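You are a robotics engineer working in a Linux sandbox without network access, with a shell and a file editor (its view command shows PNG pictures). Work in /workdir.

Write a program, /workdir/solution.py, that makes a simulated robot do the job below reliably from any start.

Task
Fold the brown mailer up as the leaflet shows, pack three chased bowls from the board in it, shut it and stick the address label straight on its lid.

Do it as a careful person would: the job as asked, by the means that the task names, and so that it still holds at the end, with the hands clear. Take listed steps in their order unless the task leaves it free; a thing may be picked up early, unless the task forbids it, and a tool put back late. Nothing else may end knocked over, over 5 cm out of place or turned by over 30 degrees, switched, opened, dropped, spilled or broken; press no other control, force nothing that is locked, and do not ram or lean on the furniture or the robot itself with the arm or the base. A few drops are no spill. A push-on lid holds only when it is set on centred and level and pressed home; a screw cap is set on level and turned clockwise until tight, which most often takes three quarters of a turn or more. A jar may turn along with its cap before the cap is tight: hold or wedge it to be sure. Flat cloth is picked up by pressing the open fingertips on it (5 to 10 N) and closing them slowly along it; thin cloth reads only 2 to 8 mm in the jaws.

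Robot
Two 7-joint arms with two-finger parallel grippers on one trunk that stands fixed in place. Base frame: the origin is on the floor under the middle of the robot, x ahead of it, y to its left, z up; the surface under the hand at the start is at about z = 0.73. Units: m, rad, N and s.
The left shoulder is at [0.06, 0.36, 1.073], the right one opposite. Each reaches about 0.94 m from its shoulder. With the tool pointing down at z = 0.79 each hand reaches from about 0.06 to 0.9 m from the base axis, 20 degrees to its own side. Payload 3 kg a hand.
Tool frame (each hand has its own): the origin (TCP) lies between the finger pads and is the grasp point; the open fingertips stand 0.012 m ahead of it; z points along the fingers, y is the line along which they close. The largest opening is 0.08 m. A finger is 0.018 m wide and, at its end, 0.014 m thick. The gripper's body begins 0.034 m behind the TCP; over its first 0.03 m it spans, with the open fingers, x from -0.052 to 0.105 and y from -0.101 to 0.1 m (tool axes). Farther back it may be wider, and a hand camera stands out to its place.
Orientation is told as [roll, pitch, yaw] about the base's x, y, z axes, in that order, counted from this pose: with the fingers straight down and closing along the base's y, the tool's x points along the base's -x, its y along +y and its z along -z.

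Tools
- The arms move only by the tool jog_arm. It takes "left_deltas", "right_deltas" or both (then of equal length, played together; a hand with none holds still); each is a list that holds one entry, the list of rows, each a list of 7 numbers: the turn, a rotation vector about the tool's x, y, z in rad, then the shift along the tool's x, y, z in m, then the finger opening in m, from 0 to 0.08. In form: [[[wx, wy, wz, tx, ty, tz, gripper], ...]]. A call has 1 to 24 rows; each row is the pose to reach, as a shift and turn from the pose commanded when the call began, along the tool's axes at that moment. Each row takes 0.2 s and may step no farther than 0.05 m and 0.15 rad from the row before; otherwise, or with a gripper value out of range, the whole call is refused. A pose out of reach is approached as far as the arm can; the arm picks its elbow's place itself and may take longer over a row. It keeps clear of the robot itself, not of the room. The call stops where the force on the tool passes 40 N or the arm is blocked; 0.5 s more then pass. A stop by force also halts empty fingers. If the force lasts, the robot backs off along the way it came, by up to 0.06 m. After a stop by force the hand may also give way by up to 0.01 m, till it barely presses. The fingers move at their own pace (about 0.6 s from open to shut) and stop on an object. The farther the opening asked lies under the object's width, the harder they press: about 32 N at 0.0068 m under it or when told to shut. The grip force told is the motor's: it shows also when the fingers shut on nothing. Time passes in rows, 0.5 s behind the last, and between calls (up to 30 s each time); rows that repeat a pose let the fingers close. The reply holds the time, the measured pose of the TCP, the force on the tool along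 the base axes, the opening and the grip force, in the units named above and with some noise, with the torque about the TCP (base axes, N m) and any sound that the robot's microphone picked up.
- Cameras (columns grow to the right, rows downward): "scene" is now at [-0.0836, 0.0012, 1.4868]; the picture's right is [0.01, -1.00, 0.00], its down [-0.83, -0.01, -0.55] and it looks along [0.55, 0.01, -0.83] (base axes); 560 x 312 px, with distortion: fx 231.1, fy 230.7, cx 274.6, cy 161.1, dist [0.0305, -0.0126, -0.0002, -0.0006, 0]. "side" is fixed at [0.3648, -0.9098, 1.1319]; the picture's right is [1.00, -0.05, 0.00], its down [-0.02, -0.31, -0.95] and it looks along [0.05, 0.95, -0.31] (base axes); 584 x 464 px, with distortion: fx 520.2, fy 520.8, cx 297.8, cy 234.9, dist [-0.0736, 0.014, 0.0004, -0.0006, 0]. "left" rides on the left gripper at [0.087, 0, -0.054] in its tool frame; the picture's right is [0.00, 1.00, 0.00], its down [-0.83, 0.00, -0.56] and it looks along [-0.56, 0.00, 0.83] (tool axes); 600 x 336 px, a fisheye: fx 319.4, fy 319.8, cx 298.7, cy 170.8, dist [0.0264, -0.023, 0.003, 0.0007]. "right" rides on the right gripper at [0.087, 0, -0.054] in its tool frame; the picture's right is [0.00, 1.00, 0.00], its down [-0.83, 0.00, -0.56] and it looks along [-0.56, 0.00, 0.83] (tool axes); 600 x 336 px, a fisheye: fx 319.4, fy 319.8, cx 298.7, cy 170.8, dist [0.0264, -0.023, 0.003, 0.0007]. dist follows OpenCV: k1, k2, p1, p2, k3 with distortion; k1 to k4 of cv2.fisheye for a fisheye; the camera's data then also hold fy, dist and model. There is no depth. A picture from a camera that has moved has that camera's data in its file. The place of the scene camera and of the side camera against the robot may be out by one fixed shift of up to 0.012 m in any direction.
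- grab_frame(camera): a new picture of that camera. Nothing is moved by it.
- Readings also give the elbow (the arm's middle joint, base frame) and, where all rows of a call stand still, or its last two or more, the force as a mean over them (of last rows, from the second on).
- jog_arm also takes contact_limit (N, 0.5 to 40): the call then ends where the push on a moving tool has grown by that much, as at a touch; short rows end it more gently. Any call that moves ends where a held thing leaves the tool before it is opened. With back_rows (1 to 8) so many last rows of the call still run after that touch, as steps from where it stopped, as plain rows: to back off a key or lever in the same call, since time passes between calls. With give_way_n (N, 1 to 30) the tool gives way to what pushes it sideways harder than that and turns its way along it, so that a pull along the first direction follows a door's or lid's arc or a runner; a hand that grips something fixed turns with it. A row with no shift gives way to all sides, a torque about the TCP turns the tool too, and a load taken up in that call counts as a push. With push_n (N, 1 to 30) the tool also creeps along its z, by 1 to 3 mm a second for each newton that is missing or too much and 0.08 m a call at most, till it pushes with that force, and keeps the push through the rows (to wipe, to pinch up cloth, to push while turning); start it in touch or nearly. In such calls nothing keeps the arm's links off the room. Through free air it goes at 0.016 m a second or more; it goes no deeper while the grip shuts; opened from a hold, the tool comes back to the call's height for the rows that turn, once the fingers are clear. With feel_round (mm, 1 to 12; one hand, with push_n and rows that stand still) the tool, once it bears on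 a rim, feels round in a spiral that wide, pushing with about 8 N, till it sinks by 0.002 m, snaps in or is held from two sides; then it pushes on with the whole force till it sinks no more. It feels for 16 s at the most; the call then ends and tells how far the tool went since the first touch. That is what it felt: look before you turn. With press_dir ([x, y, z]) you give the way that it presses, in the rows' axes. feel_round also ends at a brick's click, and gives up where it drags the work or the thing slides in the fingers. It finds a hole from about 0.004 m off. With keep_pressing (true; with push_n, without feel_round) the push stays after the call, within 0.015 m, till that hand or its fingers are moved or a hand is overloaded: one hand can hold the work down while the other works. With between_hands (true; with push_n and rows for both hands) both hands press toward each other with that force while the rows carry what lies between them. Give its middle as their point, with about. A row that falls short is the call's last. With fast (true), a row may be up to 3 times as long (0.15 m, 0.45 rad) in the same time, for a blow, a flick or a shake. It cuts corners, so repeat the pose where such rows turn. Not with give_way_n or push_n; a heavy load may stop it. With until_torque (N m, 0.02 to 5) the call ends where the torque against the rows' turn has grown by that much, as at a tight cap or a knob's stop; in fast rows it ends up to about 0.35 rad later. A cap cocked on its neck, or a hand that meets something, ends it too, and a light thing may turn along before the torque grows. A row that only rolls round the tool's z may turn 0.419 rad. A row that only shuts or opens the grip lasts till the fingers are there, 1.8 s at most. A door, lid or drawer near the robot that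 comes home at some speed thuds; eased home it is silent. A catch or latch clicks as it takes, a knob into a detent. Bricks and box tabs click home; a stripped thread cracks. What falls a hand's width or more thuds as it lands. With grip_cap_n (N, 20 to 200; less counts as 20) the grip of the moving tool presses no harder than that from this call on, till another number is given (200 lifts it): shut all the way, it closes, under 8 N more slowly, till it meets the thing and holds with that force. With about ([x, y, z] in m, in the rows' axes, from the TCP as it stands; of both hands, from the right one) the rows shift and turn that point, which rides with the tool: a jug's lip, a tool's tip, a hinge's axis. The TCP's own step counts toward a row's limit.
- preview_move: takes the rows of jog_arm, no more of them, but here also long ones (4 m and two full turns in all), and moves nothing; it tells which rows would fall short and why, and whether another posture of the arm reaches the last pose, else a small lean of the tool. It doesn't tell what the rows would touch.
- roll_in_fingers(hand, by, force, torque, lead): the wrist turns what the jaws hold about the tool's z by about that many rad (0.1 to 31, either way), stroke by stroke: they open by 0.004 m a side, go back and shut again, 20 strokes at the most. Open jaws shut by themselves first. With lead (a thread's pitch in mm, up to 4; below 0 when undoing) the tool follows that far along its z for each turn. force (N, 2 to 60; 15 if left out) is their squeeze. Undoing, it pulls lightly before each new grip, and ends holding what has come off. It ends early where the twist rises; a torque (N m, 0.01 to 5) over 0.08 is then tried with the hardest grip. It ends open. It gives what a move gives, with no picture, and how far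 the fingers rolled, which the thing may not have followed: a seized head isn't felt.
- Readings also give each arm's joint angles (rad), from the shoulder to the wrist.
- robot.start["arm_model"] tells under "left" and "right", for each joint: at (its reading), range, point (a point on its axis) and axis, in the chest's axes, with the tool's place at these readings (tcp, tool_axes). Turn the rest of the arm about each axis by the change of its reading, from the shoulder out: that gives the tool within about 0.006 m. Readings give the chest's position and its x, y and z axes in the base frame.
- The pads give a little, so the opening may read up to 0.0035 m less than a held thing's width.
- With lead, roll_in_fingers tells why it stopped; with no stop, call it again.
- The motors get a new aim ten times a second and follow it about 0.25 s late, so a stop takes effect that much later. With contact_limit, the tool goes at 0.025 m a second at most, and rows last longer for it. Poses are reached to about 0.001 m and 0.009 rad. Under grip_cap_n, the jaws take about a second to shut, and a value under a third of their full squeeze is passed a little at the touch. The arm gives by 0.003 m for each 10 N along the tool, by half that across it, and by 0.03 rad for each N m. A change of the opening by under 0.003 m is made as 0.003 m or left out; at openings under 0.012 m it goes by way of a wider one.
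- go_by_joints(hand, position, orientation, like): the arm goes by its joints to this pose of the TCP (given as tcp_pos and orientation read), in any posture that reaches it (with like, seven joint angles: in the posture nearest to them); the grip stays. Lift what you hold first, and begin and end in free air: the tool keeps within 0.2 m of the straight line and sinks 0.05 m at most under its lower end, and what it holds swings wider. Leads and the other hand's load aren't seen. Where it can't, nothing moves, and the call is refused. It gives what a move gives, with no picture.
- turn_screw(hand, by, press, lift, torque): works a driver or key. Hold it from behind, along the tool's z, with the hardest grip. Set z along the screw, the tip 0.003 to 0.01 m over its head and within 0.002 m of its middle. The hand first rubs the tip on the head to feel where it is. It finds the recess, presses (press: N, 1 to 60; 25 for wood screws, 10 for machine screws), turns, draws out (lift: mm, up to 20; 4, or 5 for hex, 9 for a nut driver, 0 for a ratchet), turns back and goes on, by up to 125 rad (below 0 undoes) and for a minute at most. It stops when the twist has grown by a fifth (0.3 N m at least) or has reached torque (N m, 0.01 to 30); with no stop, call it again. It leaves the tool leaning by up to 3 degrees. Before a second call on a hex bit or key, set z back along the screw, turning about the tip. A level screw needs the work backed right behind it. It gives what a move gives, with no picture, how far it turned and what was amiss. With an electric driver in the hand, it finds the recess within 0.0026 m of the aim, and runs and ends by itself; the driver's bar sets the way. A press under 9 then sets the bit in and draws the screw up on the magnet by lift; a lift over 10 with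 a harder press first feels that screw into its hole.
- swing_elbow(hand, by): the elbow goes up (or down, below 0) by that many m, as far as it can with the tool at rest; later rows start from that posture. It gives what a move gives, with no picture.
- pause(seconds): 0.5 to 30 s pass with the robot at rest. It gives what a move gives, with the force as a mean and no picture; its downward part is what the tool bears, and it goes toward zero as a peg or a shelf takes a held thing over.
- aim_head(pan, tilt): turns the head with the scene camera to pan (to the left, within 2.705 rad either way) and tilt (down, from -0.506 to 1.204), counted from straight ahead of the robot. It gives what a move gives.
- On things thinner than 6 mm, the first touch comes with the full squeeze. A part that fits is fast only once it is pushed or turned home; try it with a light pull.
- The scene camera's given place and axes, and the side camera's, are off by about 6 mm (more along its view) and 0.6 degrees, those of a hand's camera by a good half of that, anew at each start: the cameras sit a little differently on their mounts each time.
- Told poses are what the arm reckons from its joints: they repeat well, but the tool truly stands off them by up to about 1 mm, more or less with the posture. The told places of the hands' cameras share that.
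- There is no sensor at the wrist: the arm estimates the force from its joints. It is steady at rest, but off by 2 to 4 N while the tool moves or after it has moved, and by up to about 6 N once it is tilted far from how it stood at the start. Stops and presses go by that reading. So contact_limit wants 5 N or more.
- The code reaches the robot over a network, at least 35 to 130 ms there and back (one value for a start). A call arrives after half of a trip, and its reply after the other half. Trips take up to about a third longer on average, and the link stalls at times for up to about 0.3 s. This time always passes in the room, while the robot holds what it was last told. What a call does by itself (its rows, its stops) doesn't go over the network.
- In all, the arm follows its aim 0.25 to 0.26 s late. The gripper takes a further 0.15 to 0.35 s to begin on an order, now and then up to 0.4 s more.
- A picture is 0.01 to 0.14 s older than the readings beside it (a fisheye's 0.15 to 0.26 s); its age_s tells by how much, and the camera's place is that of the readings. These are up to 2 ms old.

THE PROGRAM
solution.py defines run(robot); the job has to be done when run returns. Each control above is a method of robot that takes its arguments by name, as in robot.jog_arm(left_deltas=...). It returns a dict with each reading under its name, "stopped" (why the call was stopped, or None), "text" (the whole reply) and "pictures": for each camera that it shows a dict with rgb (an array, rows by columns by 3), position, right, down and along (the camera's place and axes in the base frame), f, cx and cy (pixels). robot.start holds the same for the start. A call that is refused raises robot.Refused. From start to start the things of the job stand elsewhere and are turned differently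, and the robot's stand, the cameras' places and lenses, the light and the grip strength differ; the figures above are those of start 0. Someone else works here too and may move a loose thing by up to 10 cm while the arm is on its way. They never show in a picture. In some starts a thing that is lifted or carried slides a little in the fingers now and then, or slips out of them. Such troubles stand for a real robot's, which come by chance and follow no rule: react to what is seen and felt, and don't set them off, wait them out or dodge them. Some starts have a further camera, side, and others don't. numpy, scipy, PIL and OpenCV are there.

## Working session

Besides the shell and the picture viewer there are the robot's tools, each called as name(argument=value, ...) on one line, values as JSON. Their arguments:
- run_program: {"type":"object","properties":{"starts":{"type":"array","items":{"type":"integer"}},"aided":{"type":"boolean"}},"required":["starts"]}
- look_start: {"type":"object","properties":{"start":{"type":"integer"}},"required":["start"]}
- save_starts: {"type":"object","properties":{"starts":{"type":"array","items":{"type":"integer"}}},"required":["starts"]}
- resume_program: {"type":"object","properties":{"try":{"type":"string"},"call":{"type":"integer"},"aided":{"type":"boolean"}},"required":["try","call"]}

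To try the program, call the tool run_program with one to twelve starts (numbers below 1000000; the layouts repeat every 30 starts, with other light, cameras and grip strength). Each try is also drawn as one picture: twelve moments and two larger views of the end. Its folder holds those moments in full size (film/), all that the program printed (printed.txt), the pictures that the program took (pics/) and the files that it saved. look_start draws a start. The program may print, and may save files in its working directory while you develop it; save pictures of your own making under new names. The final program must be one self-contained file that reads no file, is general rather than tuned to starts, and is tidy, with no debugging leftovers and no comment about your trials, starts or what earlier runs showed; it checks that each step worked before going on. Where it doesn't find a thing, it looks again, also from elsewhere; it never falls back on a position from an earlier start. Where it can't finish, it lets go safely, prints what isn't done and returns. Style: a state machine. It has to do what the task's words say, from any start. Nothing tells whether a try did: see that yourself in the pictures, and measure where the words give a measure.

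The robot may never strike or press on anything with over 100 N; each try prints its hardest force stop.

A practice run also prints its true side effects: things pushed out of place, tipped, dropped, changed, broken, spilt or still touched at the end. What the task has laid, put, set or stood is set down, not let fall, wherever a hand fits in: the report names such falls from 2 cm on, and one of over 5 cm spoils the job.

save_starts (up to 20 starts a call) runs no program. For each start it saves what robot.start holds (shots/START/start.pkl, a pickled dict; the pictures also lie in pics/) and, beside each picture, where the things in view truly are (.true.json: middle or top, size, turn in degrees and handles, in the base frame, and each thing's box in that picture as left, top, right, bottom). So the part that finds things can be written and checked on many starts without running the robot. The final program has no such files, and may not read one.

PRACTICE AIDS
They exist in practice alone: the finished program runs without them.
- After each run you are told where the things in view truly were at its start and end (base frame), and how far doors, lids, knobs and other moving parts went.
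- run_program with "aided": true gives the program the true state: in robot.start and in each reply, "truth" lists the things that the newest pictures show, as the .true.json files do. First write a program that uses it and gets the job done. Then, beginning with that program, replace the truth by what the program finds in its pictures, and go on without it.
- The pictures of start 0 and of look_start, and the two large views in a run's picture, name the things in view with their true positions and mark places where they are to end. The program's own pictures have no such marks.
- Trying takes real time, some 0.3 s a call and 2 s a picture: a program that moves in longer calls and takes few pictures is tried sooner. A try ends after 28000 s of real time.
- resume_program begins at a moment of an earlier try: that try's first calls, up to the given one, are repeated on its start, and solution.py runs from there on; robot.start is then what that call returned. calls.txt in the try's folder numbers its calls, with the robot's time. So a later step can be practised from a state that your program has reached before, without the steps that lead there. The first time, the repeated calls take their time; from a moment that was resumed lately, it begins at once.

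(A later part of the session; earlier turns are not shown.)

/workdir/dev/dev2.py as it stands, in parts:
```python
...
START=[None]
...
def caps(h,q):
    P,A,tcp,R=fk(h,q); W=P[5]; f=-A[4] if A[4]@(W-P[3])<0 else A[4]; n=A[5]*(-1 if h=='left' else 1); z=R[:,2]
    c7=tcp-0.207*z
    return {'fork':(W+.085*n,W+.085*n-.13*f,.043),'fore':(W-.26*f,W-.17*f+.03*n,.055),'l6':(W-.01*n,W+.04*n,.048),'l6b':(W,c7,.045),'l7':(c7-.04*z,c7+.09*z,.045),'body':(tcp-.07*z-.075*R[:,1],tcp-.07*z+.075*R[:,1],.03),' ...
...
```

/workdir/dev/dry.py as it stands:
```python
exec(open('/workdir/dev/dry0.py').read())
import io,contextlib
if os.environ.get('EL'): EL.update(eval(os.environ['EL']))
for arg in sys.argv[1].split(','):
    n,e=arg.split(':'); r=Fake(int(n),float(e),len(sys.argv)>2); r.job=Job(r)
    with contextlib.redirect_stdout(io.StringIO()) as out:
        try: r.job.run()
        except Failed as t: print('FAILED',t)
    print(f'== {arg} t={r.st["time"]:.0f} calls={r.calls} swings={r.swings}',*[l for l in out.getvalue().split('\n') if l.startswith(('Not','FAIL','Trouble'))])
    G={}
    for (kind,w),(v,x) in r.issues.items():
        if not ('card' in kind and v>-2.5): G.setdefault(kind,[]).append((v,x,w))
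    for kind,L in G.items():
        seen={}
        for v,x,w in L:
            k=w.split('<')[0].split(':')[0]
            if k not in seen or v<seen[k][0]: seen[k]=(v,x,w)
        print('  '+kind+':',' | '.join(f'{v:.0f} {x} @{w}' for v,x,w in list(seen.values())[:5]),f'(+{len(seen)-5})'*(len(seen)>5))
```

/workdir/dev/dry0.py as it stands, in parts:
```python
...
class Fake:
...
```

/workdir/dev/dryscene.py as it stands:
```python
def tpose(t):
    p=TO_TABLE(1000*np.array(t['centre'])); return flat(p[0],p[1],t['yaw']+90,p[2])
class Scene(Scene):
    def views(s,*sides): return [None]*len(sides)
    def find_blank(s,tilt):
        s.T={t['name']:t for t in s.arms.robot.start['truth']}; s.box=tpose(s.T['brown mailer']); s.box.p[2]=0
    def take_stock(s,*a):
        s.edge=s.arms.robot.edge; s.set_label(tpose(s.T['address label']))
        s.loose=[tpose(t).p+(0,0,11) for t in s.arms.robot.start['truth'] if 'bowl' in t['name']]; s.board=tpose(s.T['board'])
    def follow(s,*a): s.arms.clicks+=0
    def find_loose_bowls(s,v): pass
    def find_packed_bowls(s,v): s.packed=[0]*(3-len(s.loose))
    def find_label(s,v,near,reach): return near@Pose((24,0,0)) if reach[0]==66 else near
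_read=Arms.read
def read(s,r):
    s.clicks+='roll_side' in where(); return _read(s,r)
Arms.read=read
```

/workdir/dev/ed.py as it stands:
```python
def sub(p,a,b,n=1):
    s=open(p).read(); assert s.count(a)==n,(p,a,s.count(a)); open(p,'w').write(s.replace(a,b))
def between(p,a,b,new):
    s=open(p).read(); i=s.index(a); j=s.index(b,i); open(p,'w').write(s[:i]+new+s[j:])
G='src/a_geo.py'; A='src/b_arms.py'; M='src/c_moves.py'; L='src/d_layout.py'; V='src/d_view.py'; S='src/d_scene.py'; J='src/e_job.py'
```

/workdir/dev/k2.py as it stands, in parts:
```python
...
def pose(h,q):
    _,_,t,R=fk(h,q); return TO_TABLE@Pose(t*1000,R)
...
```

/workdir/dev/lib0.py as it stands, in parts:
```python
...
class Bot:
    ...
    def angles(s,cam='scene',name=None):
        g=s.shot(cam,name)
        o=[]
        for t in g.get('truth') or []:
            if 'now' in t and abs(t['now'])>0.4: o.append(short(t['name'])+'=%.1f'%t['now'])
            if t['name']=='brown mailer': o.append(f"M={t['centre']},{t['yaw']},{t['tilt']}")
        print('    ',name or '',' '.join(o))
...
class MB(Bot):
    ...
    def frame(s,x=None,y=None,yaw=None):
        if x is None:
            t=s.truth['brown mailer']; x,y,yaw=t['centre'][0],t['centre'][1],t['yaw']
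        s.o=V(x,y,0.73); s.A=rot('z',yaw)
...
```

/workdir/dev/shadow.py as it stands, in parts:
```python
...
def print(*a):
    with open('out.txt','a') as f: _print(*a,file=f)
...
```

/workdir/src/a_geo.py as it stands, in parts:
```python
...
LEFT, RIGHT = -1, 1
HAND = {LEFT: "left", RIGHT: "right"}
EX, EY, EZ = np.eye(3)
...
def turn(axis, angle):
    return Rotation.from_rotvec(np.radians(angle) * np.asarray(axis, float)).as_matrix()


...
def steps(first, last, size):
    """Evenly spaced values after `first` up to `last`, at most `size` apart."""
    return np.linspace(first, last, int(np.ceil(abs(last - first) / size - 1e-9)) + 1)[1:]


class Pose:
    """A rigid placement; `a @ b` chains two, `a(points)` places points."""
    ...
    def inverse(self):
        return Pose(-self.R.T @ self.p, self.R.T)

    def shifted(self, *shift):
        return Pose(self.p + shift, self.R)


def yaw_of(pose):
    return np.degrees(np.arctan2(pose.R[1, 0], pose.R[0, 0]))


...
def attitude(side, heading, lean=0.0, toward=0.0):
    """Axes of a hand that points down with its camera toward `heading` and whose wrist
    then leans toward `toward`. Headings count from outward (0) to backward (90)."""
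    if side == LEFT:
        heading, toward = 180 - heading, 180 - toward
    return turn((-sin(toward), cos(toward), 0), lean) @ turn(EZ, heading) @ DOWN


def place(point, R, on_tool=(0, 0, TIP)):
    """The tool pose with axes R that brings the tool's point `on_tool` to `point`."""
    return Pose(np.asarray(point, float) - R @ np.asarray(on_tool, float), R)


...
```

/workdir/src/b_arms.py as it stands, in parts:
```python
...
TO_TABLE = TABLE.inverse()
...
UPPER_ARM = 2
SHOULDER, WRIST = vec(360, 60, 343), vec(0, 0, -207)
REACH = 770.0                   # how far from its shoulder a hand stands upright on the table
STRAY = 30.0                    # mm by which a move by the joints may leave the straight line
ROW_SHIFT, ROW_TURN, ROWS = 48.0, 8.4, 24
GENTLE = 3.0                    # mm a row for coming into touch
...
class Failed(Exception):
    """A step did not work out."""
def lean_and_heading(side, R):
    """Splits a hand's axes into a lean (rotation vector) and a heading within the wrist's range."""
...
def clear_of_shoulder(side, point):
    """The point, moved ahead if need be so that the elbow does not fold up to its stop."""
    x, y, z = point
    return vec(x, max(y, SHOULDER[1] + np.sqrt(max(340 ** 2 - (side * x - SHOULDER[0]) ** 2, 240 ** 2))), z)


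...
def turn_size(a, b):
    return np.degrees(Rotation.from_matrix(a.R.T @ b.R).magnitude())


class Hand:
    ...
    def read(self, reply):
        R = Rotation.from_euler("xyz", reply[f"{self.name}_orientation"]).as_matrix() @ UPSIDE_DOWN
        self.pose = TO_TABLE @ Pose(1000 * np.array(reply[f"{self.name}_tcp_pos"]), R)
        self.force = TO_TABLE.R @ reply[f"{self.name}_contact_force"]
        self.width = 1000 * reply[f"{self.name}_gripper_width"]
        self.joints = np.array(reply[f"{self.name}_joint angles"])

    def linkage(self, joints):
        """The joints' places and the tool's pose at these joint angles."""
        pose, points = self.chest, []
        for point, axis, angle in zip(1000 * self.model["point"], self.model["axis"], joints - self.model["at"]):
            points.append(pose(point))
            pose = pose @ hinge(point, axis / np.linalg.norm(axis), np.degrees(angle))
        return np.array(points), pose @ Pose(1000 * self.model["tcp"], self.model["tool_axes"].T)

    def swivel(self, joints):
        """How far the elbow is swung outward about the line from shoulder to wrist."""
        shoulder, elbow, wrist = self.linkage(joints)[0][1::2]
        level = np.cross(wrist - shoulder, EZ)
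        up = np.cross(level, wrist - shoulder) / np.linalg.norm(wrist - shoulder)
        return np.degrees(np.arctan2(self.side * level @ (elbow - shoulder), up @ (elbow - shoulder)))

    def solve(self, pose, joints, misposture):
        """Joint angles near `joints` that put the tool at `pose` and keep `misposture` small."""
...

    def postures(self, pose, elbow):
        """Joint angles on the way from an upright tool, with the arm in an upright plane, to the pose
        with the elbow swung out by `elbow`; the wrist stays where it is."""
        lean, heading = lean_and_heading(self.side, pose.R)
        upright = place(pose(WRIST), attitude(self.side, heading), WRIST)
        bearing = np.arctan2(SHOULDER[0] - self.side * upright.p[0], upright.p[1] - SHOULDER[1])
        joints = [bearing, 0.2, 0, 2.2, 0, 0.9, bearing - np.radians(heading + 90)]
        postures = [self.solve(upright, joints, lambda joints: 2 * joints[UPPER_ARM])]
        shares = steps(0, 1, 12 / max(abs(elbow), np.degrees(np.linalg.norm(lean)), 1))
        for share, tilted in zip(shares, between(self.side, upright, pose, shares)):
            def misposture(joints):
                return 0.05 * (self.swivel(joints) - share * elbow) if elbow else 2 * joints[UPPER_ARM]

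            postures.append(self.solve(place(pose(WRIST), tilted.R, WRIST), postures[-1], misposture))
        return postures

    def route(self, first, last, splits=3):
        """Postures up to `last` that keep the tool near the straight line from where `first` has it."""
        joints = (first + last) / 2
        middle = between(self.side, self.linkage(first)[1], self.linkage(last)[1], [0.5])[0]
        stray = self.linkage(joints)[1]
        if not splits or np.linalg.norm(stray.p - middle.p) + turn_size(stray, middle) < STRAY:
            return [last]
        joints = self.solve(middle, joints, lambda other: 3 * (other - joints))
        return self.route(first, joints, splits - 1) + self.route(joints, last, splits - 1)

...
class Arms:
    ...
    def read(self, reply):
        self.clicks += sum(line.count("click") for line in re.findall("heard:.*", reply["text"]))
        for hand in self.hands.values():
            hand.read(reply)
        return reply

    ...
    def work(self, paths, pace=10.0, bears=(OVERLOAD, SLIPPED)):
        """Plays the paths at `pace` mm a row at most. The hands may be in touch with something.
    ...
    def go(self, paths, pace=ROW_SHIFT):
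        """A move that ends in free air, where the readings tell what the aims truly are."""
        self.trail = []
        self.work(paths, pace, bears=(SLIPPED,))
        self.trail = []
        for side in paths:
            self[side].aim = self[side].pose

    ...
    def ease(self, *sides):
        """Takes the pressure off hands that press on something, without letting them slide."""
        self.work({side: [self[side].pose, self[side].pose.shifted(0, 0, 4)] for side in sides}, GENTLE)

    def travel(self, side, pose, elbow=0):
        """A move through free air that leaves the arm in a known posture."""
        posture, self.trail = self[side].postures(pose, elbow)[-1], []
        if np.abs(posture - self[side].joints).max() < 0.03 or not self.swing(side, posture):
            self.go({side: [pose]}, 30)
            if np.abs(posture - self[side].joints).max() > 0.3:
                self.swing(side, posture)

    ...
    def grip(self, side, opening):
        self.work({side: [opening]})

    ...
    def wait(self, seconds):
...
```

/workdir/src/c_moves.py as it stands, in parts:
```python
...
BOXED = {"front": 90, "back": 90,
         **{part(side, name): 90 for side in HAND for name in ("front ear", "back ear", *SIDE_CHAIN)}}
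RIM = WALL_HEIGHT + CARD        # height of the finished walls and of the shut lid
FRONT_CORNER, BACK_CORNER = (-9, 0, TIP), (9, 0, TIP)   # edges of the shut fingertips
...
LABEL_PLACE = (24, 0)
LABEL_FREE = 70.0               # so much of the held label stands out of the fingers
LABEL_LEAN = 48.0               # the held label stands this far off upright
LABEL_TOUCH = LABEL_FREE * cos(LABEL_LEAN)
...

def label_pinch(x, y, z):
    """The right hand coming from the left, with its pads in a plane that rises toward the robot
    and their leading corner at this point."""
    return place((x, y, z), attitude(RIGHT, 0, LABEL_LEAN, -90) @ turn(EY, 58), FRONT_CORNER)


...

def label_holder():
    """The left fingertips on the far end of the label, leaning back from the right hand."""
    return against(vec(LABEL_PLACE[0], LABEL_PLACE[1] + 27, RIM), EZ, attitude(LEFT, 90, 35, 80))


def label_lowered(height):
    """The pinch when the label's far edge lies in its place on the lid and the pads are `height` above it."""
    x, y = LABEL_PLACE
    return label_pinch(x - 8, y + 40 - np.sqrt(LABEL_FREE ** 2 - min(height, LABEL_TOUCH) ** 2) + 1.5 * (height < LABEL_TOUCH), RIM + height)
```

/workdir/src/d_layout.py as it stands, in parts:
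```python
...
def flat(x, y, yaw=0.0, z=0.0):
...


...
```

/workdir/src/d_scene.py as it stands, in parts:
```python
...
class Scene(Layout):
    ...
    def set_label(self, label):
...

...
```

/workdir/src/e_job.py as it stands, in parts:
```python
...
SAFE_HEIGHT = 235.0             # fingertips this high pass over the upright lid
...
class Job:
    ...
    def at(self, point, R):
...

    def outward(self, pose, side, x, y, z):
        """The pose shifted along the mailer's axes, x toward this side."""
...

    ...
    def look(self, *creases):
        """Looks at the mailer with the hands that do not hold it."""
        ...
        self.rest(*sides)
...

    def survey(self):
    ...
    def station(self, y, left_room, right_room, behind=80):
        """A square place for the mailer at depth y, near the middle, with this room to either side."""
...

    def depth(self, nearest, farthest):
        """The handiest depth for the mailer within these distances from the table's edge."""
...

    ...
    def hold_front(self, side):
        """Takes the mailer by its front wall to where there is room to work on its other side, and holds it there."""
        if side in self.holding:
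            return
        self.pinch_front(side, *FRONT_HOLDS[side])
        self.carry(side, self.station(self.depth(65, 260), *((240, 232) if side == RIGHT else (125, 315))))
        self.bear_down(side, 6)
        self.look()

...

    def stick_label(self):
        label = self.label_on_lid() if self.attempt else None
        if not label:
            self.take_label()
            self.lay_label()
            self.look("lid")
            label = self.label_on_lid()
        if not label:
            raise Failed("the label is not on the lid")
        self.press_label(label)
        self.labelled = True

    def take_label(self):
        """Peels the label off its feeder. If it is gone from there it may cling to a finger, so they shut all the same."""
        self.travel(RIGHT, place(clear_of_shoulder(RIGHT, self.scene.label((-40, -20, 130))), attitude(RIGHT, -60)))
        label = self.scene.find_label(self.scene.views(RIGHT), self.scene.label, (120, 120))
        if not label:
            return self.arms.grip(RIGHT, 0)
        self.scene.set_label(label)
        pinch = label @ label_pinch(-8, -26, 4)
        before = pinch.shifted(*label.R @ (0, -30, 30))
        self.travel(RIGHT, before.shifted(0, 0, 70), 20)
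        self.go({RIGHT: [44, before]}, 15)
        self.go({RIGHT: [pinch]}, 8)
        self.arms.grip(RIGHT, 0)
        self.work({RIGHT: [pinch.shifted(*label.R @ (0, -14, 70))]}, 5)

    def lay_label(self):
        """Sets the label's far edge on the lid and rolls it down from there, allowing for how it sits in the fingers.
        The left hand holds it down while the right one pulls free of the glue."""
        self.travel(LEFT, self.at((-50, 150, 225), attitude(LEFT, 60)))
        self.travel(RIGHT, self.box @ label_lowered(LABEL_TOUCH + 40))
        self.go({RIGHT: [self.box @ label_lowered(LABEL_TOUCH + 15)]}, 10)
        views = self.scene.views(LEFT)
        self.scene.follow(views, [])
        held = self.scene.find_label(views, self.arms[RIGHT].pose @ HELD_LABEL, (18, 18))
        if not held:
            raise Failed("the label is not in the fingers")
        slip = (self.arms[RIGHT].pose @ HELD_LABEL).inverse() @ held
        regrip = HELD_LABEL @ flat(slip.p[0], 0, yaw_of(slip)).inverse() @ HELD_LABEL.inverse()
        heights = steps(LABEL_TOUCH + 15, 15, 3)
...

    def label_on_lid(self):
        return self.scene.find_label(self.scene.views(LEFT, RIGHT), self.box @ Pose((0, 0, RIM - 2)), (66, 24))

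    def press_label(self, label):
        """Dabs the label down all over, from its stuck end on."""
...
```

```bash
cd /workdir && sed -i 's/else (125, 315)/else (120, 326)/' src/e_job.py && cat > /tmp/sc.py <<'E'
exec(open('/workdir/dev/dry0.py').read())
import builtins; pr=builtins.print
np.set_printoptions(precision=2)
rows=[]
for n in range(30):
    r=Fake(n,300,False); T={t['name']:t for t in r.start['truth']}; lab=tpose(T['address label']); rows.append((lab.p[1],n,lab,r))
for y,n,label,r in sorted(rows,key=lambda t:t[0])[:12]+sorted(rows,key=lambda t:t[0])[-2:]:
    job=Job(r); h=job.arms[RIGHT]
    pinch = label @ label_pinch(-8, -26, 4); before = pinch.shifted(*label.R @ (0, -30, 30))
    pr(n,label.p.round(),round(yaw_of(label)),'W',before(WRIST).round())
    for up,el in ((70,20),(70,0),(25,0),(25,20)):
        P=before.shifted(0,0,up); q=h.postures(P,el)[-1]; t=h.linkage(q)[1]
        pr('    ',up,el,q,'err',round(np.linalg.norm(t.p-P.p)),round(turn_size(t,P)),'sw',round(h.swivel(q)),'elbow',h.linkage(q)[0][3].round())
E
python3 /tmp/sc.py
```

```text
14 [315. 330.  75.] -26 W [ 81. 280. 192.]
     70 20 [-0.63  0.35  1.5   2.68 -0.77  1.76  0.88] err 0 0 sw 20 elbow [361. 201. 638.]
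     70 0 [ 0.9   0.01  0.    2.71 -0.6   1.55  0.67] err 0 0 sw 0 elbow [293. 113. 658.]
     25 0 [ 0.89  0.16 -0.    2.69 -0.62  1.44  0.74] err 0 0 sw 0 elbow [258. 144. 642.]
     25 20 [-0.27  0.39  1.1   2.65 -0.82  1.66  0.95] err 0 0 sw 20 elbow [331. 229. 621.]
5 [355. 376.  75.] -20 W [127. 302. 192.]
     70 20 [-0.92  0.35  1.63  2.75 -1.    1.73  0.77] err 0 0 sw 20 elbow [392. 188. 642.]
     70 0 [ 0.75 -0.04  0.    2.78 -0.84  1.47  0.61] err 0 0 sw 0 elbow [312. 112. 662.]
     25 0 [ 0.73  0.13 -0.    2.75 -0.87  1.37  0.7 ] err 0 0 sw 0 elbow [279. 151. 646.]
     25 20 [-0.5   0.38  1.18  2.72 -1.05  1.64  0.86] err 0 0 sw 20 elbow [363. 224. 625.]
3 [297. 422.  75.] -4 W [ 98. 288. 192.]
     70 20 [-0.76  0.35  1.56  2.72 -1.18  1.69  0.68] err 0 0 sw 20 elbow [376. 196. 640.]
     70 0 [ 0.82 -0.01  0.    2.75 -1.02  1.4   0.55] err 0 0 sw 0 elbow [302. 115. 660.]
     25 0 [ 0.8   0.15 -0.    2.71 -1.06  1.34  0.66] err 0 0 sw 0 elbow [267. 150. 643.]
     25 20 [-0.36  0.38  1.13  2.69 -1.22  1.63  0.78] err 0 0 sw 20 elbow [344. 227. 623.]
0 [370. 427.  75.] -26 W [136. 377. 192.]
     70 20 [-0.72  0.36  1.32  2.59 -1.04  1.74  0.72] err 0 0 sw 20 elbow [387. 211. 631.]
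     70 0 [ 0.6   0.08 -0.    2.62 -0.87  1.48  0.56] err 0 0 sw 0 elbow [299. 149. 651.]
     25 0 [ 0.59  0.22 -0.    2.59 -0.89  1.41  0.65] err 0 0 sw 0 elbow [277. 185. 633.]
     25 20 [-0.42  0.42  0.98  2.56 -1.08  1.67  0.8 ] err 0 0 sw 20 elbow [367. 244. 613.]
2 [315. 434.  75.] 32 W [233. 209. 192.]
     70 20 [ 2.34  1.26 -1.    2.83  2.63 -0.12 -2.8 ] err 0 0 sw -72 elbow [  86. -109.  397.]
     70 0 [ 2.38  1.25 -0.88  2.92  2.22 -0.09 -2.25] err 0 0 sw -74 elbow [  95. -124.  392.]
     25 0 [ 2.3   1.33 -1.28  2.81 -2.39 -0.08  1.96] err 0 0 sw -77 elbow [ 74. -90. 396.]
     25 20 [ 2.31  1.22 -1.39  2.92 -2.01  0.03  1.44] err 0 0 sw -71 elbow [ 83. -83. 439.]
8 [381. 435.  75.] 21 W [258. 229. 192.]
     70 20 [ 2.16  1.23 -0.94  2.86  2.42 -0.14 -2.53] err 0 0 sw -70 elbow [ 62. -59. 403.]
     70 0 [ 2.17  1.22 -0.87  2.92  2.17 -0.13 -2.21] err 0 0 sw -71 elbow [ 65. -67. 403.]
     25 0 [ 2.21  1.36 -0.66  2.92  1.96 -0.02 -1.75] err 0 0 sw -82 elbow [ 71. -92. 345.]
     25 20 [ 2.11  1.34 -0.83  2.75  2.64 -0.12 -2.64] err 0 0 sw -74 elbow [ 53. -51. 360.]
25 [308. 440.  75.] -23 W [ 77. 378. 192.]
     70 20 [-0.39  0.39  1.12  2.47 -0.98  1.78  0.72] err 0 0 sw 20 elbow [350. 230. 622.]
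     70 0 [ 0.72  0.16 -0.    2.5  -0.81  1.53  0.56] err 0 0 sw 0 elbow [272. 160. 641.]
     25 0 [ 0.71  0.29 -0.    2.47 -0.82  1.46  0.63] err 0 0 sw 0 elbow [249. 188. 622.]
     25 20 [-0.17  0.46  0.87  2.44 -1.01  1.71  0.79] err 0 0 sw 20 elbow [330. 256. 603.]
20 [298. 451.  75.] 20 W [171. 248. 192.]
     70 20 [-1.63  0.18  2.29  2.92 -1.57  1.34  0.54] err 12 1 sw 8 elbow [367. 122. 664.]
     70 0 [-1.45  0.23  2.11  2.92 -1.6   1.39  0.54] err 12 1 sw 11 elbow [383. 134. 660.]
     25 0 [ 0.67  0.03 -0.    2.91 -1.61  1.19  0.7 ] err 0 0 sw 0 elbow [303. 132. 657.]
     25 20 [-0.83  0.26  1.45  2.92 -1.71  1.44  0.68] err 0 0 sw 15 elbow [372. 182. 646.]
29 [396. 459.  75.] -11 W [183. 350. 192.]
     70 20 [-1.13  0.35  1.61  2.75 -1.36  1.64  0.6 ] err 0 0 sw 20 elbow [420. 180. 641.]
     70 0 [ 0.49 -0.02  0.    2.77 -1.2   1.33  0.53] err 0 0 sw 0 elbow [324. 127. 661.]
     25 0 [ 2.31  1.61 -1.08  2.78  0.85  0.82 -0.81] err 0 0 sw -94 elbow [ 79. -99. 292.]
     25 20 [-0.71  0.38  1.16  2.71 -1.4   1.59  0.71] err 0 0 sw 20 elbow [399. 221. 624.]
28 [276. 467.  75.] -4 W [ 77. 333. 192.]
     70 20 [-0.52  0.36  1.3   2.58 -1.22  1.69  0.62] err 0 0 sw 20 elbow [358. 215. 631.]
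     70 0 [ 0.77  0.09 -0.    2.61 -1.06  1.41  0.51] err 0 0 sw 0 elbow [282. 140. 650.]
     25 0 [ 0.76  0.23 -0.    2.58 -1.09  1.35  0.61] err 0 0 sw 0 elbow [254. 171. 631.]
     25 20 [-0.22  0.42  0.97  2.55 -1.26  1.64  0.71] err 0 0 sw 20 elbow [332. 243. 612.]
11 [327. 477.  75.] -33 W [ 88. 456. 192.]
     70 20 [-0.27  0.45  0.9   2.28 -0.94  1.83  0.7 ] err 0 0 sw 20 elbow [347. 254. 605.]
     70 0 [ 0.6   0.28 -0.    2.32 -0.76  1.6   0.53] err 0 0 sw 0 elbow [265. 197. 624.]
     25 0 [ 0.6   0.39 -0.    2.3  -0.77  1.53  0.59] err 0 0 sw 0 elbow [250. 223. 604.]
     25 20 [-0.13  0.53  0.74  2.26 -0.96  1.76  0.75] err 0 0 sw 20 elbow [332. 278. 585.]
15 [279. 480.  75.] -3 W [ 83. 342. 192.]
     70 20 [-0.54  0.36  1.28  2.58 -1.27  1.68  0.6 ] err 0 0 sw 20 elbow [361. 216. 630.]
     70 0 [ 0.74  0.1  -0.    2.6  -1.1   1.39  0.5 ] err 0 0 sw 0 elbow [283. 144. 649.]
     25 0 [ 0.73  0.24 -0.    2.57 -1.13  1.34  0.6 ] err 0 0 sw 0 elbow [257. 176. 630.]
     25 20 [-0.24  0.43  0.96  2.55 -1.3   1.63  0.69] err 0 0 sw 20 elbow [336. 245. 611.]
9 [384. 670.  75.] -23 W [153. 608. 192.]
     70 20 [-0.21  0.61  0.64  1.95 -1.33  1.72  0.36] err 0 0 sw 20 elbow [361. 301. 563.]
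     70 0 [ 0.35  0.51 -0.    1.97 -1.1   1.47  0.29] err 0 0 sw 0 elbow [283. 272. 579.]
     25 0 [ 0.34  0.6  -0.    1.94 -1.12  1.44  0.35] err 0 0 sw 0 elbow [277. 293. 556.]
     25 20 [-0.15  0.69  0.56  1.92 -1.35  1.69  0.42] err 0 0 sw 20 elbow [354. 320. 541.]
21 [219. 700.  75.] 7 W [ 50. 530. 192.]
     70 20 [-0.07  0.58  0.68  2.04 -1.59  1.54  0.27] err 0 0 sw 20 elbow [324. 289. 572.]
     70 0 [ 0.54  0.47 -0.    2.04 -1.37  1.27  0.25] err 0 0 sw 0 elbow [250. 245. 588.]
     25 0 [ 0.54  0.57 -0.    2.01 -1.39  1.26  0.32] err 0 0 sw 0 elbow [238. 266. 565.]
     25 20 [ 0.01  0.66  0.59  2.01 -1.61  1.53  0.34] err 0 0 sw 20 elbow [312. 308. 550.]
```

```bash
cd /workdir && cat > /tmp/sc.py <<'E'
exec(open('/workdir/dev/dry0.py').read())
import builtins; pr=builtins.print
np.set_printoptions(precision=2)
rows=[]
def mir(x,y,z): return place((x,y,z),attitude(RIGHT,-180,LABEL_LEAN,-90)@turn(EY,58),FRONT_CORNER)
for n in range(30):
    r=Fake(n,300,False); T={t['name']:t for t in r.start['truth']}; lab=tpose(T['address label']); rows.append((lab.p[1],n,lab,r))
def show(tag,h,P,el):
    q=h.postures(P,el)[-1]; t=h.linkage(q)[1]
    pr('  ',tag,el,q,'err',round(np.linalg.norm(t.p-P.p)),round(turn_size(t,P)),'W',P(WRIST).round(),'elbow',h.linkage(q)[0][3].round())
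for y,n,label,r in sorted(rows,key=lambda t:t[0]):
    job=Job(r); h=job.arms[RIGHT]
    d=np.linalg.norm((label @ label_pinch(-8, -56, 59))(WRIST)-SHOULDER); d2=np.linalg.norm((label @ label_pinch(-8, -56, 34))(WRIST)-SHOULDER*(-1,1,1))
    pr(n,label.p.round(),round(yaw_of(label)),'dist right',round(d),'left',round(d2),end=' ; ' if d>330 else '\n')
    if d<=330:
        show('mirror',h,label@mir(8,-56,34),0); show('mirror',h,label@mir(8,-56,34),25); show('left',job.arms[LEFT],label@label_pinch(-8,-56,34),0)
pr()
for y in (475,500,580):
    for el in (0,25): show(f'lay {y}',h,mir(32,y-26,75),el)
    show(f'lay left {y}',job.arms[LEFT],label_pinch(16,y-26,75),0)
E
python3 /tmp/sc.py
```

```text
14 [315. 330.  75.] -26 dist right 377 left 515 ; 5 [355. 376.  75.] -20 dist right 359 left 564 ; 3 [297. 422.  75.] -4 dist right 369 left 534 ; 0 [370. 427.  75.] -26 dist right 408 left 607 ; 2 [315. 434.  75.] 32 dist right 233 left 630
   mirror 0 [-0.47  0.32  0.    2.54  0.91  1.38 -0.68] err 0 0 W [553. 409. 192.] elbow [441. 218. 617.]
   mirror 25 [-1.48  0.54  0.93  2.58  0.57  1.1  -0.41] err 0 0 W [553. 409. 192.] elbow [557. 145. 589.]
   left 0 [ 1.85  1.38 -0.7   1.23  1.8  -0.46  1.58] err 0 0 W [233. 209. 192.] elbow [-36.  21. 340.]
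8 [381. 435.  75.] 21 dist right 235 left 658
   mirror 0 [-0.65  0.31  0.    2.55  0.92  1.37 -0.68] err 0 0 W [610. 365. 192.] elbow [467. 200. 618.]
   mirror 25 [-1.67  0.53  0.94  2.6   0.59  1.08 -0.42] err 0 0 W [610. 365. 192.] elbow [568. 107. 590.]
   left 0 [ 1.7   1.35 -0.53  1.21  1.21 -0.46  1.89] err 0 0 W [258. 229. 192.] elbow [-33.  59. 344.]
25 [308. 440.  75.] -23 dist right 444 left 561 ; 20 [298. 451.  75.] 20 dist right 295 left 583
   mirror 0 [-0.42  0.26  0.    2.65  1.16  1.29 -0.69] err 0 0 W [526. 377. 192.] elbow [426. 207. 627.]
   mirror 25 [-1.52  0.5   1.02  2.7   0.86  0.94 -0.5 ] err 0 0 W [526. 377. 192.] elbow [545. 141. 599.]
   left 0 [ 1.77  1.2  -0.56  1.51  1.17 -0.46  1.96] err 26 8 W [171. 248. 192.] elbow [-38.  39. 391.]
29 [396. 459.  75.] -11 dist right 363 left 634 ; 28 [276. 467.  75.] -4 dist right 413 left 537 ; 11 [327. 477.  75.] -33 dist right 496 left 617 ; 15 [279. 480.  75.] -3 dist right 415 left 547 ; 7 [311. 481.  75.] 8 dist right 352 left 583 ; 27 [337. 483.  75.] 6 dist right 346 left 603 ; 17 [314. 486.  75.] -13 dist right 436 left 580 ; 4 [383. 492.  75.] 10 dist right 315 left 653
   mirror 0 [-0.58  0.32  0.    2.54  1.16  1.31 -0.64] err 0 0 W [594. 379. 192.] elbow [458. 209. 617.]
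   mirror 25 [-1.57  0.54  0.94  2.58  0.86  0.97 -0.45] err 0 0 W [594. 379. 192.] elbow [563. 127. 590.]
   left 0 [ 1.33  1.24 -0.17  1.21  0.6  -0.46  1.96] err 21 4 W [223. 314. 192.] elbow [-47. 151. 367.]
10 [302. 493.  75.] -8 dist right 429 left 572 ; 6 [341. 506.  75.] -26 dist right 487 left 630 ; 16 [275. 514.  75.] -25 dist right 527 left 586 ; 24 [368. 522.  75.] 18 dist right 318 left 667
   mirror 0 [-0.51  0.4   0.    2.39  1.08  1.36 -0.59] err 0 0 W [593. 440. 192.] elbow [458. 233. 602.]
   mirror 25 [-1.38  0.59  0.84  2.44  0.76  1.04 -0.38] err 0 0 W [593. 440. 192.] elbow [565. 162. 576.]
   left 0 [ 1.42  1.32 -0.34  1.14  0.84 -0.46  1.96] err 8 2 W [234. 323. 192.] elbow [-43. 136. 346.]
18 [389. 526.  75.] 9 dist right 344 left 671 ; 19 [323. 528.  75.] -2 dist right 420 left 608 ; 26 [337. 535.  75.] 6 dist right 386 left 627 ; 13 [373. 537.  75.] -7 dist right 422 left 653 ; 23 [358. 555.  75.] 30 dist right 314 left 702
   mirror 0 [-0.46  0.52  0.    2.16  0.93  1.47 -0.53] err 0 0 W [595. 521. 192.] elbow [461. 266. 575.]
   mirror 25 [-1.17  0.68  0.73  2.2   0.6   1.21 -0.3 ] err 0 0 W [595. 521. 192.] elbow [566. 206. 551.]
   left 0 [ 1.68  1.6  -0.97  1.03  1.57 -0.17  1.96] err 13 3 W [268. 333. 192.] elbow [-40.  93. 286.]
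12 [291. 573.  75.] 16 dist right 402 left 621 ; 1 [358. 596.  75.] 35 dist right 339 left 733 ; 22 [339. 613.  75.] -36 dist right 617 left 728 ; 9 [384. 670.  75.] -23 dist right 599 left 765 ; 21 [219. 700.  75.] 7 dist right 577 left 642 ; 
   lay 475 0 [-0.97  1.61  1.04  2.62 -0.17 -0.46  0.51] err 20 7 W [213. 357. 158.] elbow [579. 296. 289.]
   lay 475 25 [-0.97  1.61  1.04  2.62 -0.17 -0.46  0.51] err 20 7 W [213. 357. 158.] elbow [579. 296. 289.]
   lay left 475 0 [-0.81  1.61  1.07  2.52 -0.17 -0.46  0.58] err 27 9 W [-165.  357.  158.] elbow [-538.  329.  292.]
   lay 500 0 [-0.94  1.61  1.06  2.57 -0.15 -0.46  0.51] err 16 6 W [213. 382. 158.] elbow [570. 305. 291.]
   lay 500 25 [-0.94  1.61  1.06  2.57 -0.15 -0.46  0.51] err 16 6 W [213. 382. 158.] elbow [570. 305. 291.]
   lay left 500 0 [-0.78  1.61  1.09  2.47 -0.16 -0.46  0.59] err 22 8 W [-165.  382.  158.] elbow [-530.  334.  293.]
   lay 580 0 [-0.83  1.61  1.13  2.39 -0.07 -0.46  0.52] err 2 1 W [213. 462. 158.] elbow [542. 327. 296.]
   lay 580 25 [-0.83  1.61  1.13  2.39 -0.07 -0.46  0.52] err 2 1 W [213. 462. 158.] elbow [542. 328. 296.]
   lay left 580 0 [-0.69  1.61  1.14  2.3  -0.1  -0.46  0.6 ] err 7 3 W [-165.  462.  158.] elbow [-502.  350.  297.]
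```

```bash
cd /workdir && cat > /tmp/sc.py <<'E'
exec(open('/workdir/dev/dry0.py').read())
import builtins; pr=builtins.print
np.set_printoptions(precision=2)
rows=[]
def mir(x,y,z): return place((x,y,z),attitude(RIGHT,-180,LABEL_LEAN,-90)@turn(EY,58),FRONT_CORNER)
for n in range(30):
    r=Fake(n,300,False); T={t['name']:t for t in r.start['truth']}; lab=tpose(T['address label']); rows.append((lab.p[1],n,lab,r))
job=Job(r); h=job.arms[RIGHT]; START[0]=r.start
def show(tag,P,q0=(0.3,0.5,0,2.2,1.6,1.1,0)):
    q=h.solve(P,q0,lambda j:2*j[2]); t=h.linkage(q)[1]; q2=h.postures(P,0)[-1]
    low=min((min(TO_TABLE(1000*a)[2],TO_TABLE(1000*b)[2])-1000*c,k) for k,(a,b,c) in caps('right',q).items() if k!='body')
    pr('  ',tag,q,'err',round(np.linalg.norm(t.p-P.p)),round(turn_size(t,P)),'W',P(WRIST).round(),'low',round(low[0]),low[1],'same' if np.abs(q-q2).max()<.1 else 'OTHER')
for y,n,label,r in sorted(rows,key=lambda t:t[0]):
    show(f'{n} {label.p[:2].round()} {yaw_of(label):.0f}',label@mir(8,-26,4))
for x in (-60,0):
  for y in (475,500,580):
    show(f'lay {x} {y}',mir(x+32,y-26,71))
E
python3 /tmp/sc.py
```

```text
   14 [315. 330.] -26 [-2.35  1.4   0.71  2.81  2.74 -0.13 -2.93] err 0 0 W [433. 141. 162.] low 12 fork same
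   5 [355. 376.] -20 [-1.83  0.7   1.02  2.92  1.57  0.63 -1.08] err 18 1 W [492. 201. 162.] low 71 l7 OTHER
   3 [297. 422.] -4 [-0.35  0.27 -0.    2.84  1.72  1.2  -0.89] err 0 0 W [477. 291. 162.] low 85 l7 OTHER
   0 [370. 427.] -26 [-0.49  0.25  0.    2.92  1.97  1.22 -0.94] err 0 0 W [488. 238. 162.] low 85 l7 OTHER
   2 [315. 434.] 32 [-0.4   0.44 -0.    2.46  0.98  1.34 -0.7 ] err 0 0 W [537. 434. 162.] low 85 l7 same
   8 [381. 435.] 21 [-0.58  0.43 -0.    2.47  0.99  1.33 -0.7 ] err 0 0 W [599. 393. 162.] low 85 l7 same
   25 [308. 440.] -23 [-0.47  0.25  0.2   2.92  2.15  1.18 -0.97] err 0 0 W [436. 258. 162.] low 85 l7 OTHER
   20 [298. 451.] 20 [-0.36  0.39 -0.    2.55  1.23  1.27 -0.72] err 0 0 W [516. 405. 162.] low 85 l7 same
   29 [396. 459.] -11 [-0.58  0.33 -0.    2.7   1.58  1.21 -0.8 ] err 0 0 W [559. 307. 162.] low 85 l7 OTHER
   28 [276. 467.] -4 [-0.22  0.31 -0.    2.74  1.82  1.19 -0.83] err 0 0 W [456. 336. 162.] low 85 l7 OTHER
   11 [327. 477.] -33 [-0.18  0.26  0.    2.88  2.4   1.2  -0.91] err 0 0 W [421. 275. 162.] low 85 l7 OTHER
   15 [279. 480.] -3 [-0.23  0.33 -0.    2.7   1.79  1.18 -0.8 ] err 0 0 W [461. 352. 162.] low 85 l7 OTHER
   7 [311. 481.] 8 [-0.36  0.38 -0.    2.58  1.44  1.23 -0.73] err 0 0 W [514. 391. 162.] low 85 l7 OTHER
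   27 [337. 483.] 6 [-0.42  0.39 -0.    2.56  1.41  1.23 -0.72] err 0 0 W [537. 386. 162.] low 85 l7 OTHER
   17 [314. 486.] -13 [-0.28  0.31 -0.    2.74  1.91  1.18 -0.83] err 0 0 W [471. 329. 162.] low 85 l7 OTHER
   4 [383. 492.] 10 [-0.53  0.45 -0.    2.44  1.22  1.29 -0.66] err 0 0 W [589. 409. 162.] low 85 l7 same
   10 [302. 493.] -8 [-0.26  0.33 -0.    2.69  1.84  1.17 -0.8 ] err 0 0 W [472. 350. 162.] low 85 l7 OTHER
   6 [341. 506.] -26 [-0.26  0.31 -0.    2.75  2.17  1.16 -0.85] err 0 0 W [459. 317. 162.] low 85 l7 OTHER
   16 [275. 514.] -25 [-0.04  0.31 -0.    2.75  2.38  1.15 -0.86] err 0 0 W [396. 327. 162.] low 85 l7 OTHER
   24 [368. 522.] 18 [-0.46  0.52 -0.    2.3   1.14  1.33 -0.6 ] err 0 0 W [584. 468. 162.] low 85 l7 same
   18 [389. 526.] 9 [-0.5   0.49 -0.    2.35  1.25  1.29 -0.62] err 0 0 W [594. 439. 162.] low 85 l7 same
   19 [323. 528.] -2 [-0.32  0.4  -0.    2.53  1.64  1.19 -0.7 ] err 0 0 W [507. 404. 162.] low 85 l7 OTHER
   26 [337. 535.] 6 [-0.37  0.45 -0.    2.43  1.44  1.23 -0.64] err 0 0 W [537. 438. 162.] low 85 l7 same
   13 [373. 537.] -7 [-0.42  0.42 -0.    2.51  1.62  1.19 -0.68] err 0 0 W [546. 397. 162.] low 85 l7 OTHER
   23 [358. 555.] 30 [-0.41  0.63 -0.    2.07  0.98  1.44 -0.53] err 0 0 W [580. 547. 162.] low 85 l7 same
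   12 [291. 573.] 16 [-0.26  0.54 -0.    2.26  1.35  1.26 -0.56] err 0 0 W [505. 512. 162.] low 85 l7 same
   1 [358. 596.] 35 [-0.38  0.74 -0.    1.86  0.92  1.52 -0.46] err 0 0 W [580. 608. 162.] low 85 l7 same
   22 [339. 613.] -36 [-0.1   0.42 -0.    2.5   2.47  1.03 -0.77] err 0 0 W [422. 407. 162.] low 85 l7 OTHER
   9 [384. 670.] -23 [-0.25  0.54 -0.    2.25  2.01  1.03 -0.58] err 0 0 W [512. 488. 162.] low 85 l7 same
   21 [219. 700.] 7 [-0.04  0.68 -0.    1.98  1.64  1.13 -0.4 ] err 0 0 W [421. 606. 162.] low 85 l7 same
   lay -60 475 [ 0.67  0.46  0.    2.44  2.62  1.   -0.79] err 0 0 W [153. 357. 154.] low 77 l7 OTHER
   lay -60 500 [ 0.64  0.49  0.    2.38  2.58  0.98 -0.77] err 0 0 W [153. 382. 154.] low 77 l7 OTHER
   lay -60 580 [ 0.55  0.59  0.    2.17  2.43  0.9  -0.66] err 0 0 W [153. 462. 154.] low 77 l7 OTHER
   lay 0 475 [ 0.54  0.41  0.    2.55  2.5   1.07 -0.81] err 0 0 W [213. 357. 154.] low 77 l7 OTHER
   lay 0 500 [ 0.51  0.44  0.    2.49  2.45  1.04 -0.78] err 0 0 W [213. 382. 154.] low 77 l7 OTHER
   lay 0 580 [ 0.44  0.54  0.    2.27  2.32  0.97 -0.67] err 0 0 W [213. 462. 154.] low 77 l7 OTHER
```

```bash
cd /workdir && cat > /tmp/e.py <<'E'
exec(open('dev/ed.py').read())
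between(M,'def label_pinch(','def label_holder(','''def label_pinch(way, y, z):
    """The right hand coming from the side `way`, with its pads in a plane that rises toward the robot
    and their leading corner at this depth and height."""
    return place((8 * way, y, z), attitude(RIGHT, -90 - 90 * way, LABEL_LEAN, -90) @ turn(EY, 58), FRONT_CORNER)


def held_label(way):
    """Where the pinched label should be in the tool's frame."""
    return label_pinch(way, 0, 0).inverse() @ Pose(R=turn(EX, LABEL_LEAN - 93)) @ Pose((0, LABEL_FREE - 40, 0))


''')
s=open(M).read(); s=s[:s.index('def label_lowered(')]+'''def label_lowered(way, height):
    """The pinch when the label's far edge lies in its place on the lid and the pads are `height` above it."""
    span = np.sqrt(LABEL_FREE ** 2 - min(height, LABEL_TOUCH) ** 2) - 1.5 * (height < LABEL_TOUCH)
    return label_pinch(way, 40 - span, RIM + height).shifted(*LABEL_PLACE, 0)
'''; open(M,'w').write(s)
between(A,'    def postures(','    def route(','''    def posture(self, pose, elbow=0, wrist=None):
        """Joint angles for a pose, with the elbow swung out by `elbow`. The wrist's joints are near the angles
        given, or else where they come to as the tool leans over from upright."""
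        def in_upright_plane(joints):
            return 2 * joints[UPPER_ARM]

        lean, heading = lean_and_heading(self.side, pose.R)
        upright = place(pose(WRIST), attitude(self.side, heading), WRIST)
        bearing = np.arctan2(SHOULDER[0] - self.side * upright.p[0], upright.p[1] - SHOULDER[1])
        if wrist:
            return self.solve(pose, [bearing, 0.3, 0, 2.4, *wrist], in_upright_plane)
        joints = self.solve(upright, [bearing, 0.2, 0, 2.2, 0, 0.9, bearing - np.radians(heading + 90)], in_upright_plane)
        shares = steps(0, 1, 12 / max(abs(elbow), np.degrees(np.linalg.norm(lean)), 1))
        for share, tilted in zip(shares, between(self.side, upright, pose, shares)):
            def swung_out(joints):
                return 0.05 * (self.swivel(joints) - share * elbow)

            joints = self.solve(place(pose(WRIST), tilted.R, WRIST), joints, swung_out if elbow else in_upright_plane)
        return joints

''')
sub(A,'def travel(self, side, pose, elbow=0):','def travel(self, side, pose, elbow=0, wrist=None):')
sub(A,'self[side].postures(pose, elbow)[-1], []','self[side].posture(pose, elbow, wrist), []')
between(J,'    def stick_label(','    def label_on_lid(','''    def stick_label(self):
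        def room(way):
            wrist = (self.scene.label @ label_pinch(way, -56, 59))(WRIST)
            return min(np.linalg.norm(wrist - SHOULDER), ROOMY)

        label = self.label_on_lid() if self.attempt else None
        if not label:
            way = max(HAND, key=room)
            self.take_label(way)
            self.lay_label(way)
            self.look("lid")
            label = self.label_on_lid()
        if not label:
            raise Failed("the label is not on the lid")
        self.press_label(label)
        self.labelled = True

    def travel_sideways(self, way, pose):
        self.travel(RIGHT, pose, wrist=(1.5 * way, 1.3, -0.7 * way))

    def take_label(self, way):
        """Peels the label off its feeder. If it is gone from there it may cling to a finger, so they shut all the same."""
        self.travel(RIGHT, place(clear_of_shoulder(RIGHT, self.scene.label((-40, -20, 130))), attitude(RIGHT, -60)))
        label = self.scene.find_label(self.scene.views(RIGHT), self.scene.label, (120, 120))
        if not label:
            return self.arms.grip(RIGHT, 0)
        self.scene.set_label(label)
        pinch = label @ label_pinch(way, -26, 4)
        before = pinch.shifted(*label.R @ (0, -30, 30))
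        self.travel_sideways(way, before.shifted(0, 0, 40))
        self.go({RIGHT: [44, before]}, 15)
        self.go({RIGHT: [pinch]}, 8)
        self.arms.grip(RIGHT, 0)
        self.work({RIGHT: [pinch.shifted(*label.R @ (0, -14, 70))]}, 5)

    def lay_label(self, way):
        """Sets the label's far edge on the lid and rolls it down from there, allowing for how it sits in the fingers.
        The left hand holds it down while the right one pulls free of the glue."""
        hand, seat = self.arms[RIGHT], held_label(way)
        self.travel(LEFT, self.at((-50, 150, 225), attitude(LEFT, 60)))
        self.travel_sideways(way, self.box @ label_lowered(way, LABEL_TOUCH + 40))
        self.go({RIGHT: [self.box @ label_lowered(way, LABEL_TOUCH + 15)]}, 10)
        views = self.scene.views(LEFT)
        self.scene.follow(views, [])
        held = self.scene.find_label(views, hand.pose @ seat, (18, 18))
        if not held:
            raise Failed("the label is not in the fingers")
        slip = (hand.pose @ seat).inverse() @ held
        regrip = seat @ flat(slip.p[0], 0, yaw_of(slip)).inverse() @ seat.inverse()
        heights = steps(LABEL_TOUCH + 15, 15, 3)
        self.work({RIGHT: [self.box @ label_lowered(way, height) @ regrip for height in heights]}, GENTLE)
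        holder = self.box @ label_holder()
        self.go({LEFT: [12, self.outward(holder, LEFT, 0, 50, 90), holder.shifted(0, 0, 20)]}, 25)
        self.work({LEFT: [holder.shifted(0, 0, -5)]}, GENTLE)
        self.work({RIGHT: [10, hand.aim @ Pose((0, 5 * way, 0))]}, GENTLE)
        self.wait(1)
        self.work({RIGHT: [self.outward(hand.aim, RIGHT, 0, -45, 0)]}, GENTLE)
        self.arms.ease(LEFT)
        self.go({LEFT: [holder.shifted(0, 0, 20), self.outward(holder, LEFT, 60, 70, 110)]}, 25)
        self.go({RIGHT: [self.outward(hand.aim, RIGHT, 0, -10, 90)]}, 15)
        self.travel(LEFT, self.at((-200, 100, SAFE_HEIGHT), attitude(LEFT, 20)))

''')
sub(A,'''STRAY = 30.0 ''','''ROOMY = 350.0                   # a wrist this far from its shoulder leaves the elbow room
STRAY = 30.0 ''')
E
python3 /tmp/e.py; grep -n "HELD_LABEL\|postures" dev/dry*.py dev/dev2.py dev/shadow.py src/*.py; cat dev/dryscene.py; cat > dev/dry3.py <<'E'
"""dry3.py layout:edge,... -> label only"""
exec(open('/workdir/dev/dry0.py').read())
import io,contextlib
for arg in sys.argv[1].split(','):
    n,e=arg.split(':'); r=Fake(int(n),float(e),True); r.job=job=Job(r)
    with contextlib.redirect_stdout(io.StringIO()) as out:
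        try:
            job.survey(); job.scene.box=job.station(job.depth(65,260),220,240); job.angles.update({**BOXED,'lid':90,'tuck':90,'left wing':90,'right wing':90}); job.look(); r.issues={}; job.stick_label(); job.look()
        except Failed as t: print('FAILED',t)
    G={}
    for (kind,w),(v,x) in r.issues.items():
        if not ('card' in kind and v>-2.5) and not ('feeder' in kind and v>9): G.setdefault(kind,[]).append((v,x,w))
    print(f'== {arg}',*[l for l in out.getvalue().split('\n') if l.startswith(('Not','FAIL','Trouble'))],*[f'| {kind}: {v:.0f} {x} @{w[:26]}' for kind,L in G.items() for v,x,w in sorted(L)[:2]])
E
```

```text
def tpose(t):
    p=TO_TABLE(1000*np.array(t['centre'])); return flat(p[0],p[1],t['yaw']+90,p[2])
class Scene(Scene):
    def views(s,*sides): return [None]*len(sides)
    def find_blank(s,tilt):
        s.T={t['name']:t for t in s.arms.robot.start['truth']}; s.box=tpose(s.T['brown mailer']); s.box.p[2]=0
    def take_stock(s,*a):
        s.edge=s.arms.robot.edge; s.set_label(tpose(s.T['address label']))
        s.loose=[tpose(t).p+(0,0,11) for t in s.arms.robot.start['truth'] if 'bowl' in t['name']]; s.board=tpose(s.T['board'])
    def follow(s,*a): s.arms.clicks+=0
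    def find_loose_bowls(s,v): pass
    def find_packed_bowls(s,v): s.packed=[0]*(3-len(s.loose))
    def find_label(s,v,near,reach): return near@Pose((24,0,0)) if reach[0]==66 else near
_read=Arms.read
def read(s,r):
    s.clicks+='roll_side' in where(); return _read(s,r)
Arms.read=read
```

```bash
cd /workdir && (python3 dev/dry3.py 0:215,1:465,2:313,3:315,4:265,5:314,6:415,7:365,8:265,9:465,10:365,11:265,12:414,13:415,14:266 > /tmp/a.txt 2>&1 & python3 dev/dry3.py 15:315,16:415,17:315,18:365,19:414,20:265,21:515,22:415,23:415,24:365,25:365,26:415,27:315,28:265,29:265 > /tmp/b.txt 2>&1; wait); cat /tmp/a.txt /tmp/b.txt | cut -c1-330
```

```text
== 0:215
== 1:465
== 2:313 | feeder right: 8  @travel_sideways:1<lay_labe
== 3:315
== 4:265
== 5:314
== 6:415
== 7:365
== 8:265
== 9:465
== 10:365
== 11:265
== 12:414
== 13:415
== 14:266
== 15:315
== 16:415
== 17:315
== 18:365
== 19:414
== 20:265
== 21:515
== 22:415 | hands: -0 block/wrist @travel_sideways:1<lay_labe
== 23:415
== 24:365
== 25:365
== 26:415
== 27:315
== 28:265
== 29:265
```

```bash
cd /workdir && cat > /tmp/e.py <<'E'
exec(open('dev/ed.py').read())
sub(J,'''        self.travel(LEFT, self.at((-50, 150, 225), attitude(LEFT, 60)))
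        self.travel_sideways(way, self.box @ label_lowered(way, LABEL_TOUCH + 40))
''','''        aside = self.at((-200, 100, SAFE_HEIGHT), attitude(LEFT, 20))
        self.travel(LEFT, aside)
        self.travel_sideways(way, self.box @ label_lowered(way, LABEL_TOUCH + 40))
        self.travel(LEFT, self.at((-50, 150, 225), attitude(LEFT, 60)))
''')
sub(J,'''        self.travel(LEFT, self.at((-200, 100, SAFE_HEIGHT), attitude(LEFT, 20)))
''','''        self.travel(LEFT, aside)
''')
E
python3 /tmp/e.py; (python3 dev/dry3.py 0:215,1:465,2:313,5:314,9:465,11:265,14:266 > /tmp/a.txt 2>&1 & python3 dev/dry3.py 16:415,17:315,20:265,21:515,22:415,23:415,25:365 > /tmp/b.txt 2>&1; wait); cat /tmp/a.txt /tmp/b.txt | cut -c1-330; python3 dev/dry.py 2:313 card | cut -c1-250; dev/mk3
```

```text
== 0:215
== 1:465
== 2:313 | feeder right: 8  @travel_sideways:1<lay_labe
== 5:314
== 9:465
== 11:265
== 14:266
== 16:415
== 17:315
== 20:265
== 21:515
== 22:415
== 23:415
== 25:365
== 2:313 t=827 calls=272 swings=113
  gap: 18 fork/l7 @lift_front:17<succeeds:2 | 19 body/body @fold_tuck:9<succeeds:2 
  card right: -3 front:tip @let_go:4<crease_front:17 | -4 tuck:body @lift_back:8<succeeds:2 
  feeder right: 10  @raise_side:12<succeeds:2 | 10  @take_label:12<stick_label:8 | 8  @travel_sideways:1<lay_label:6 
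```

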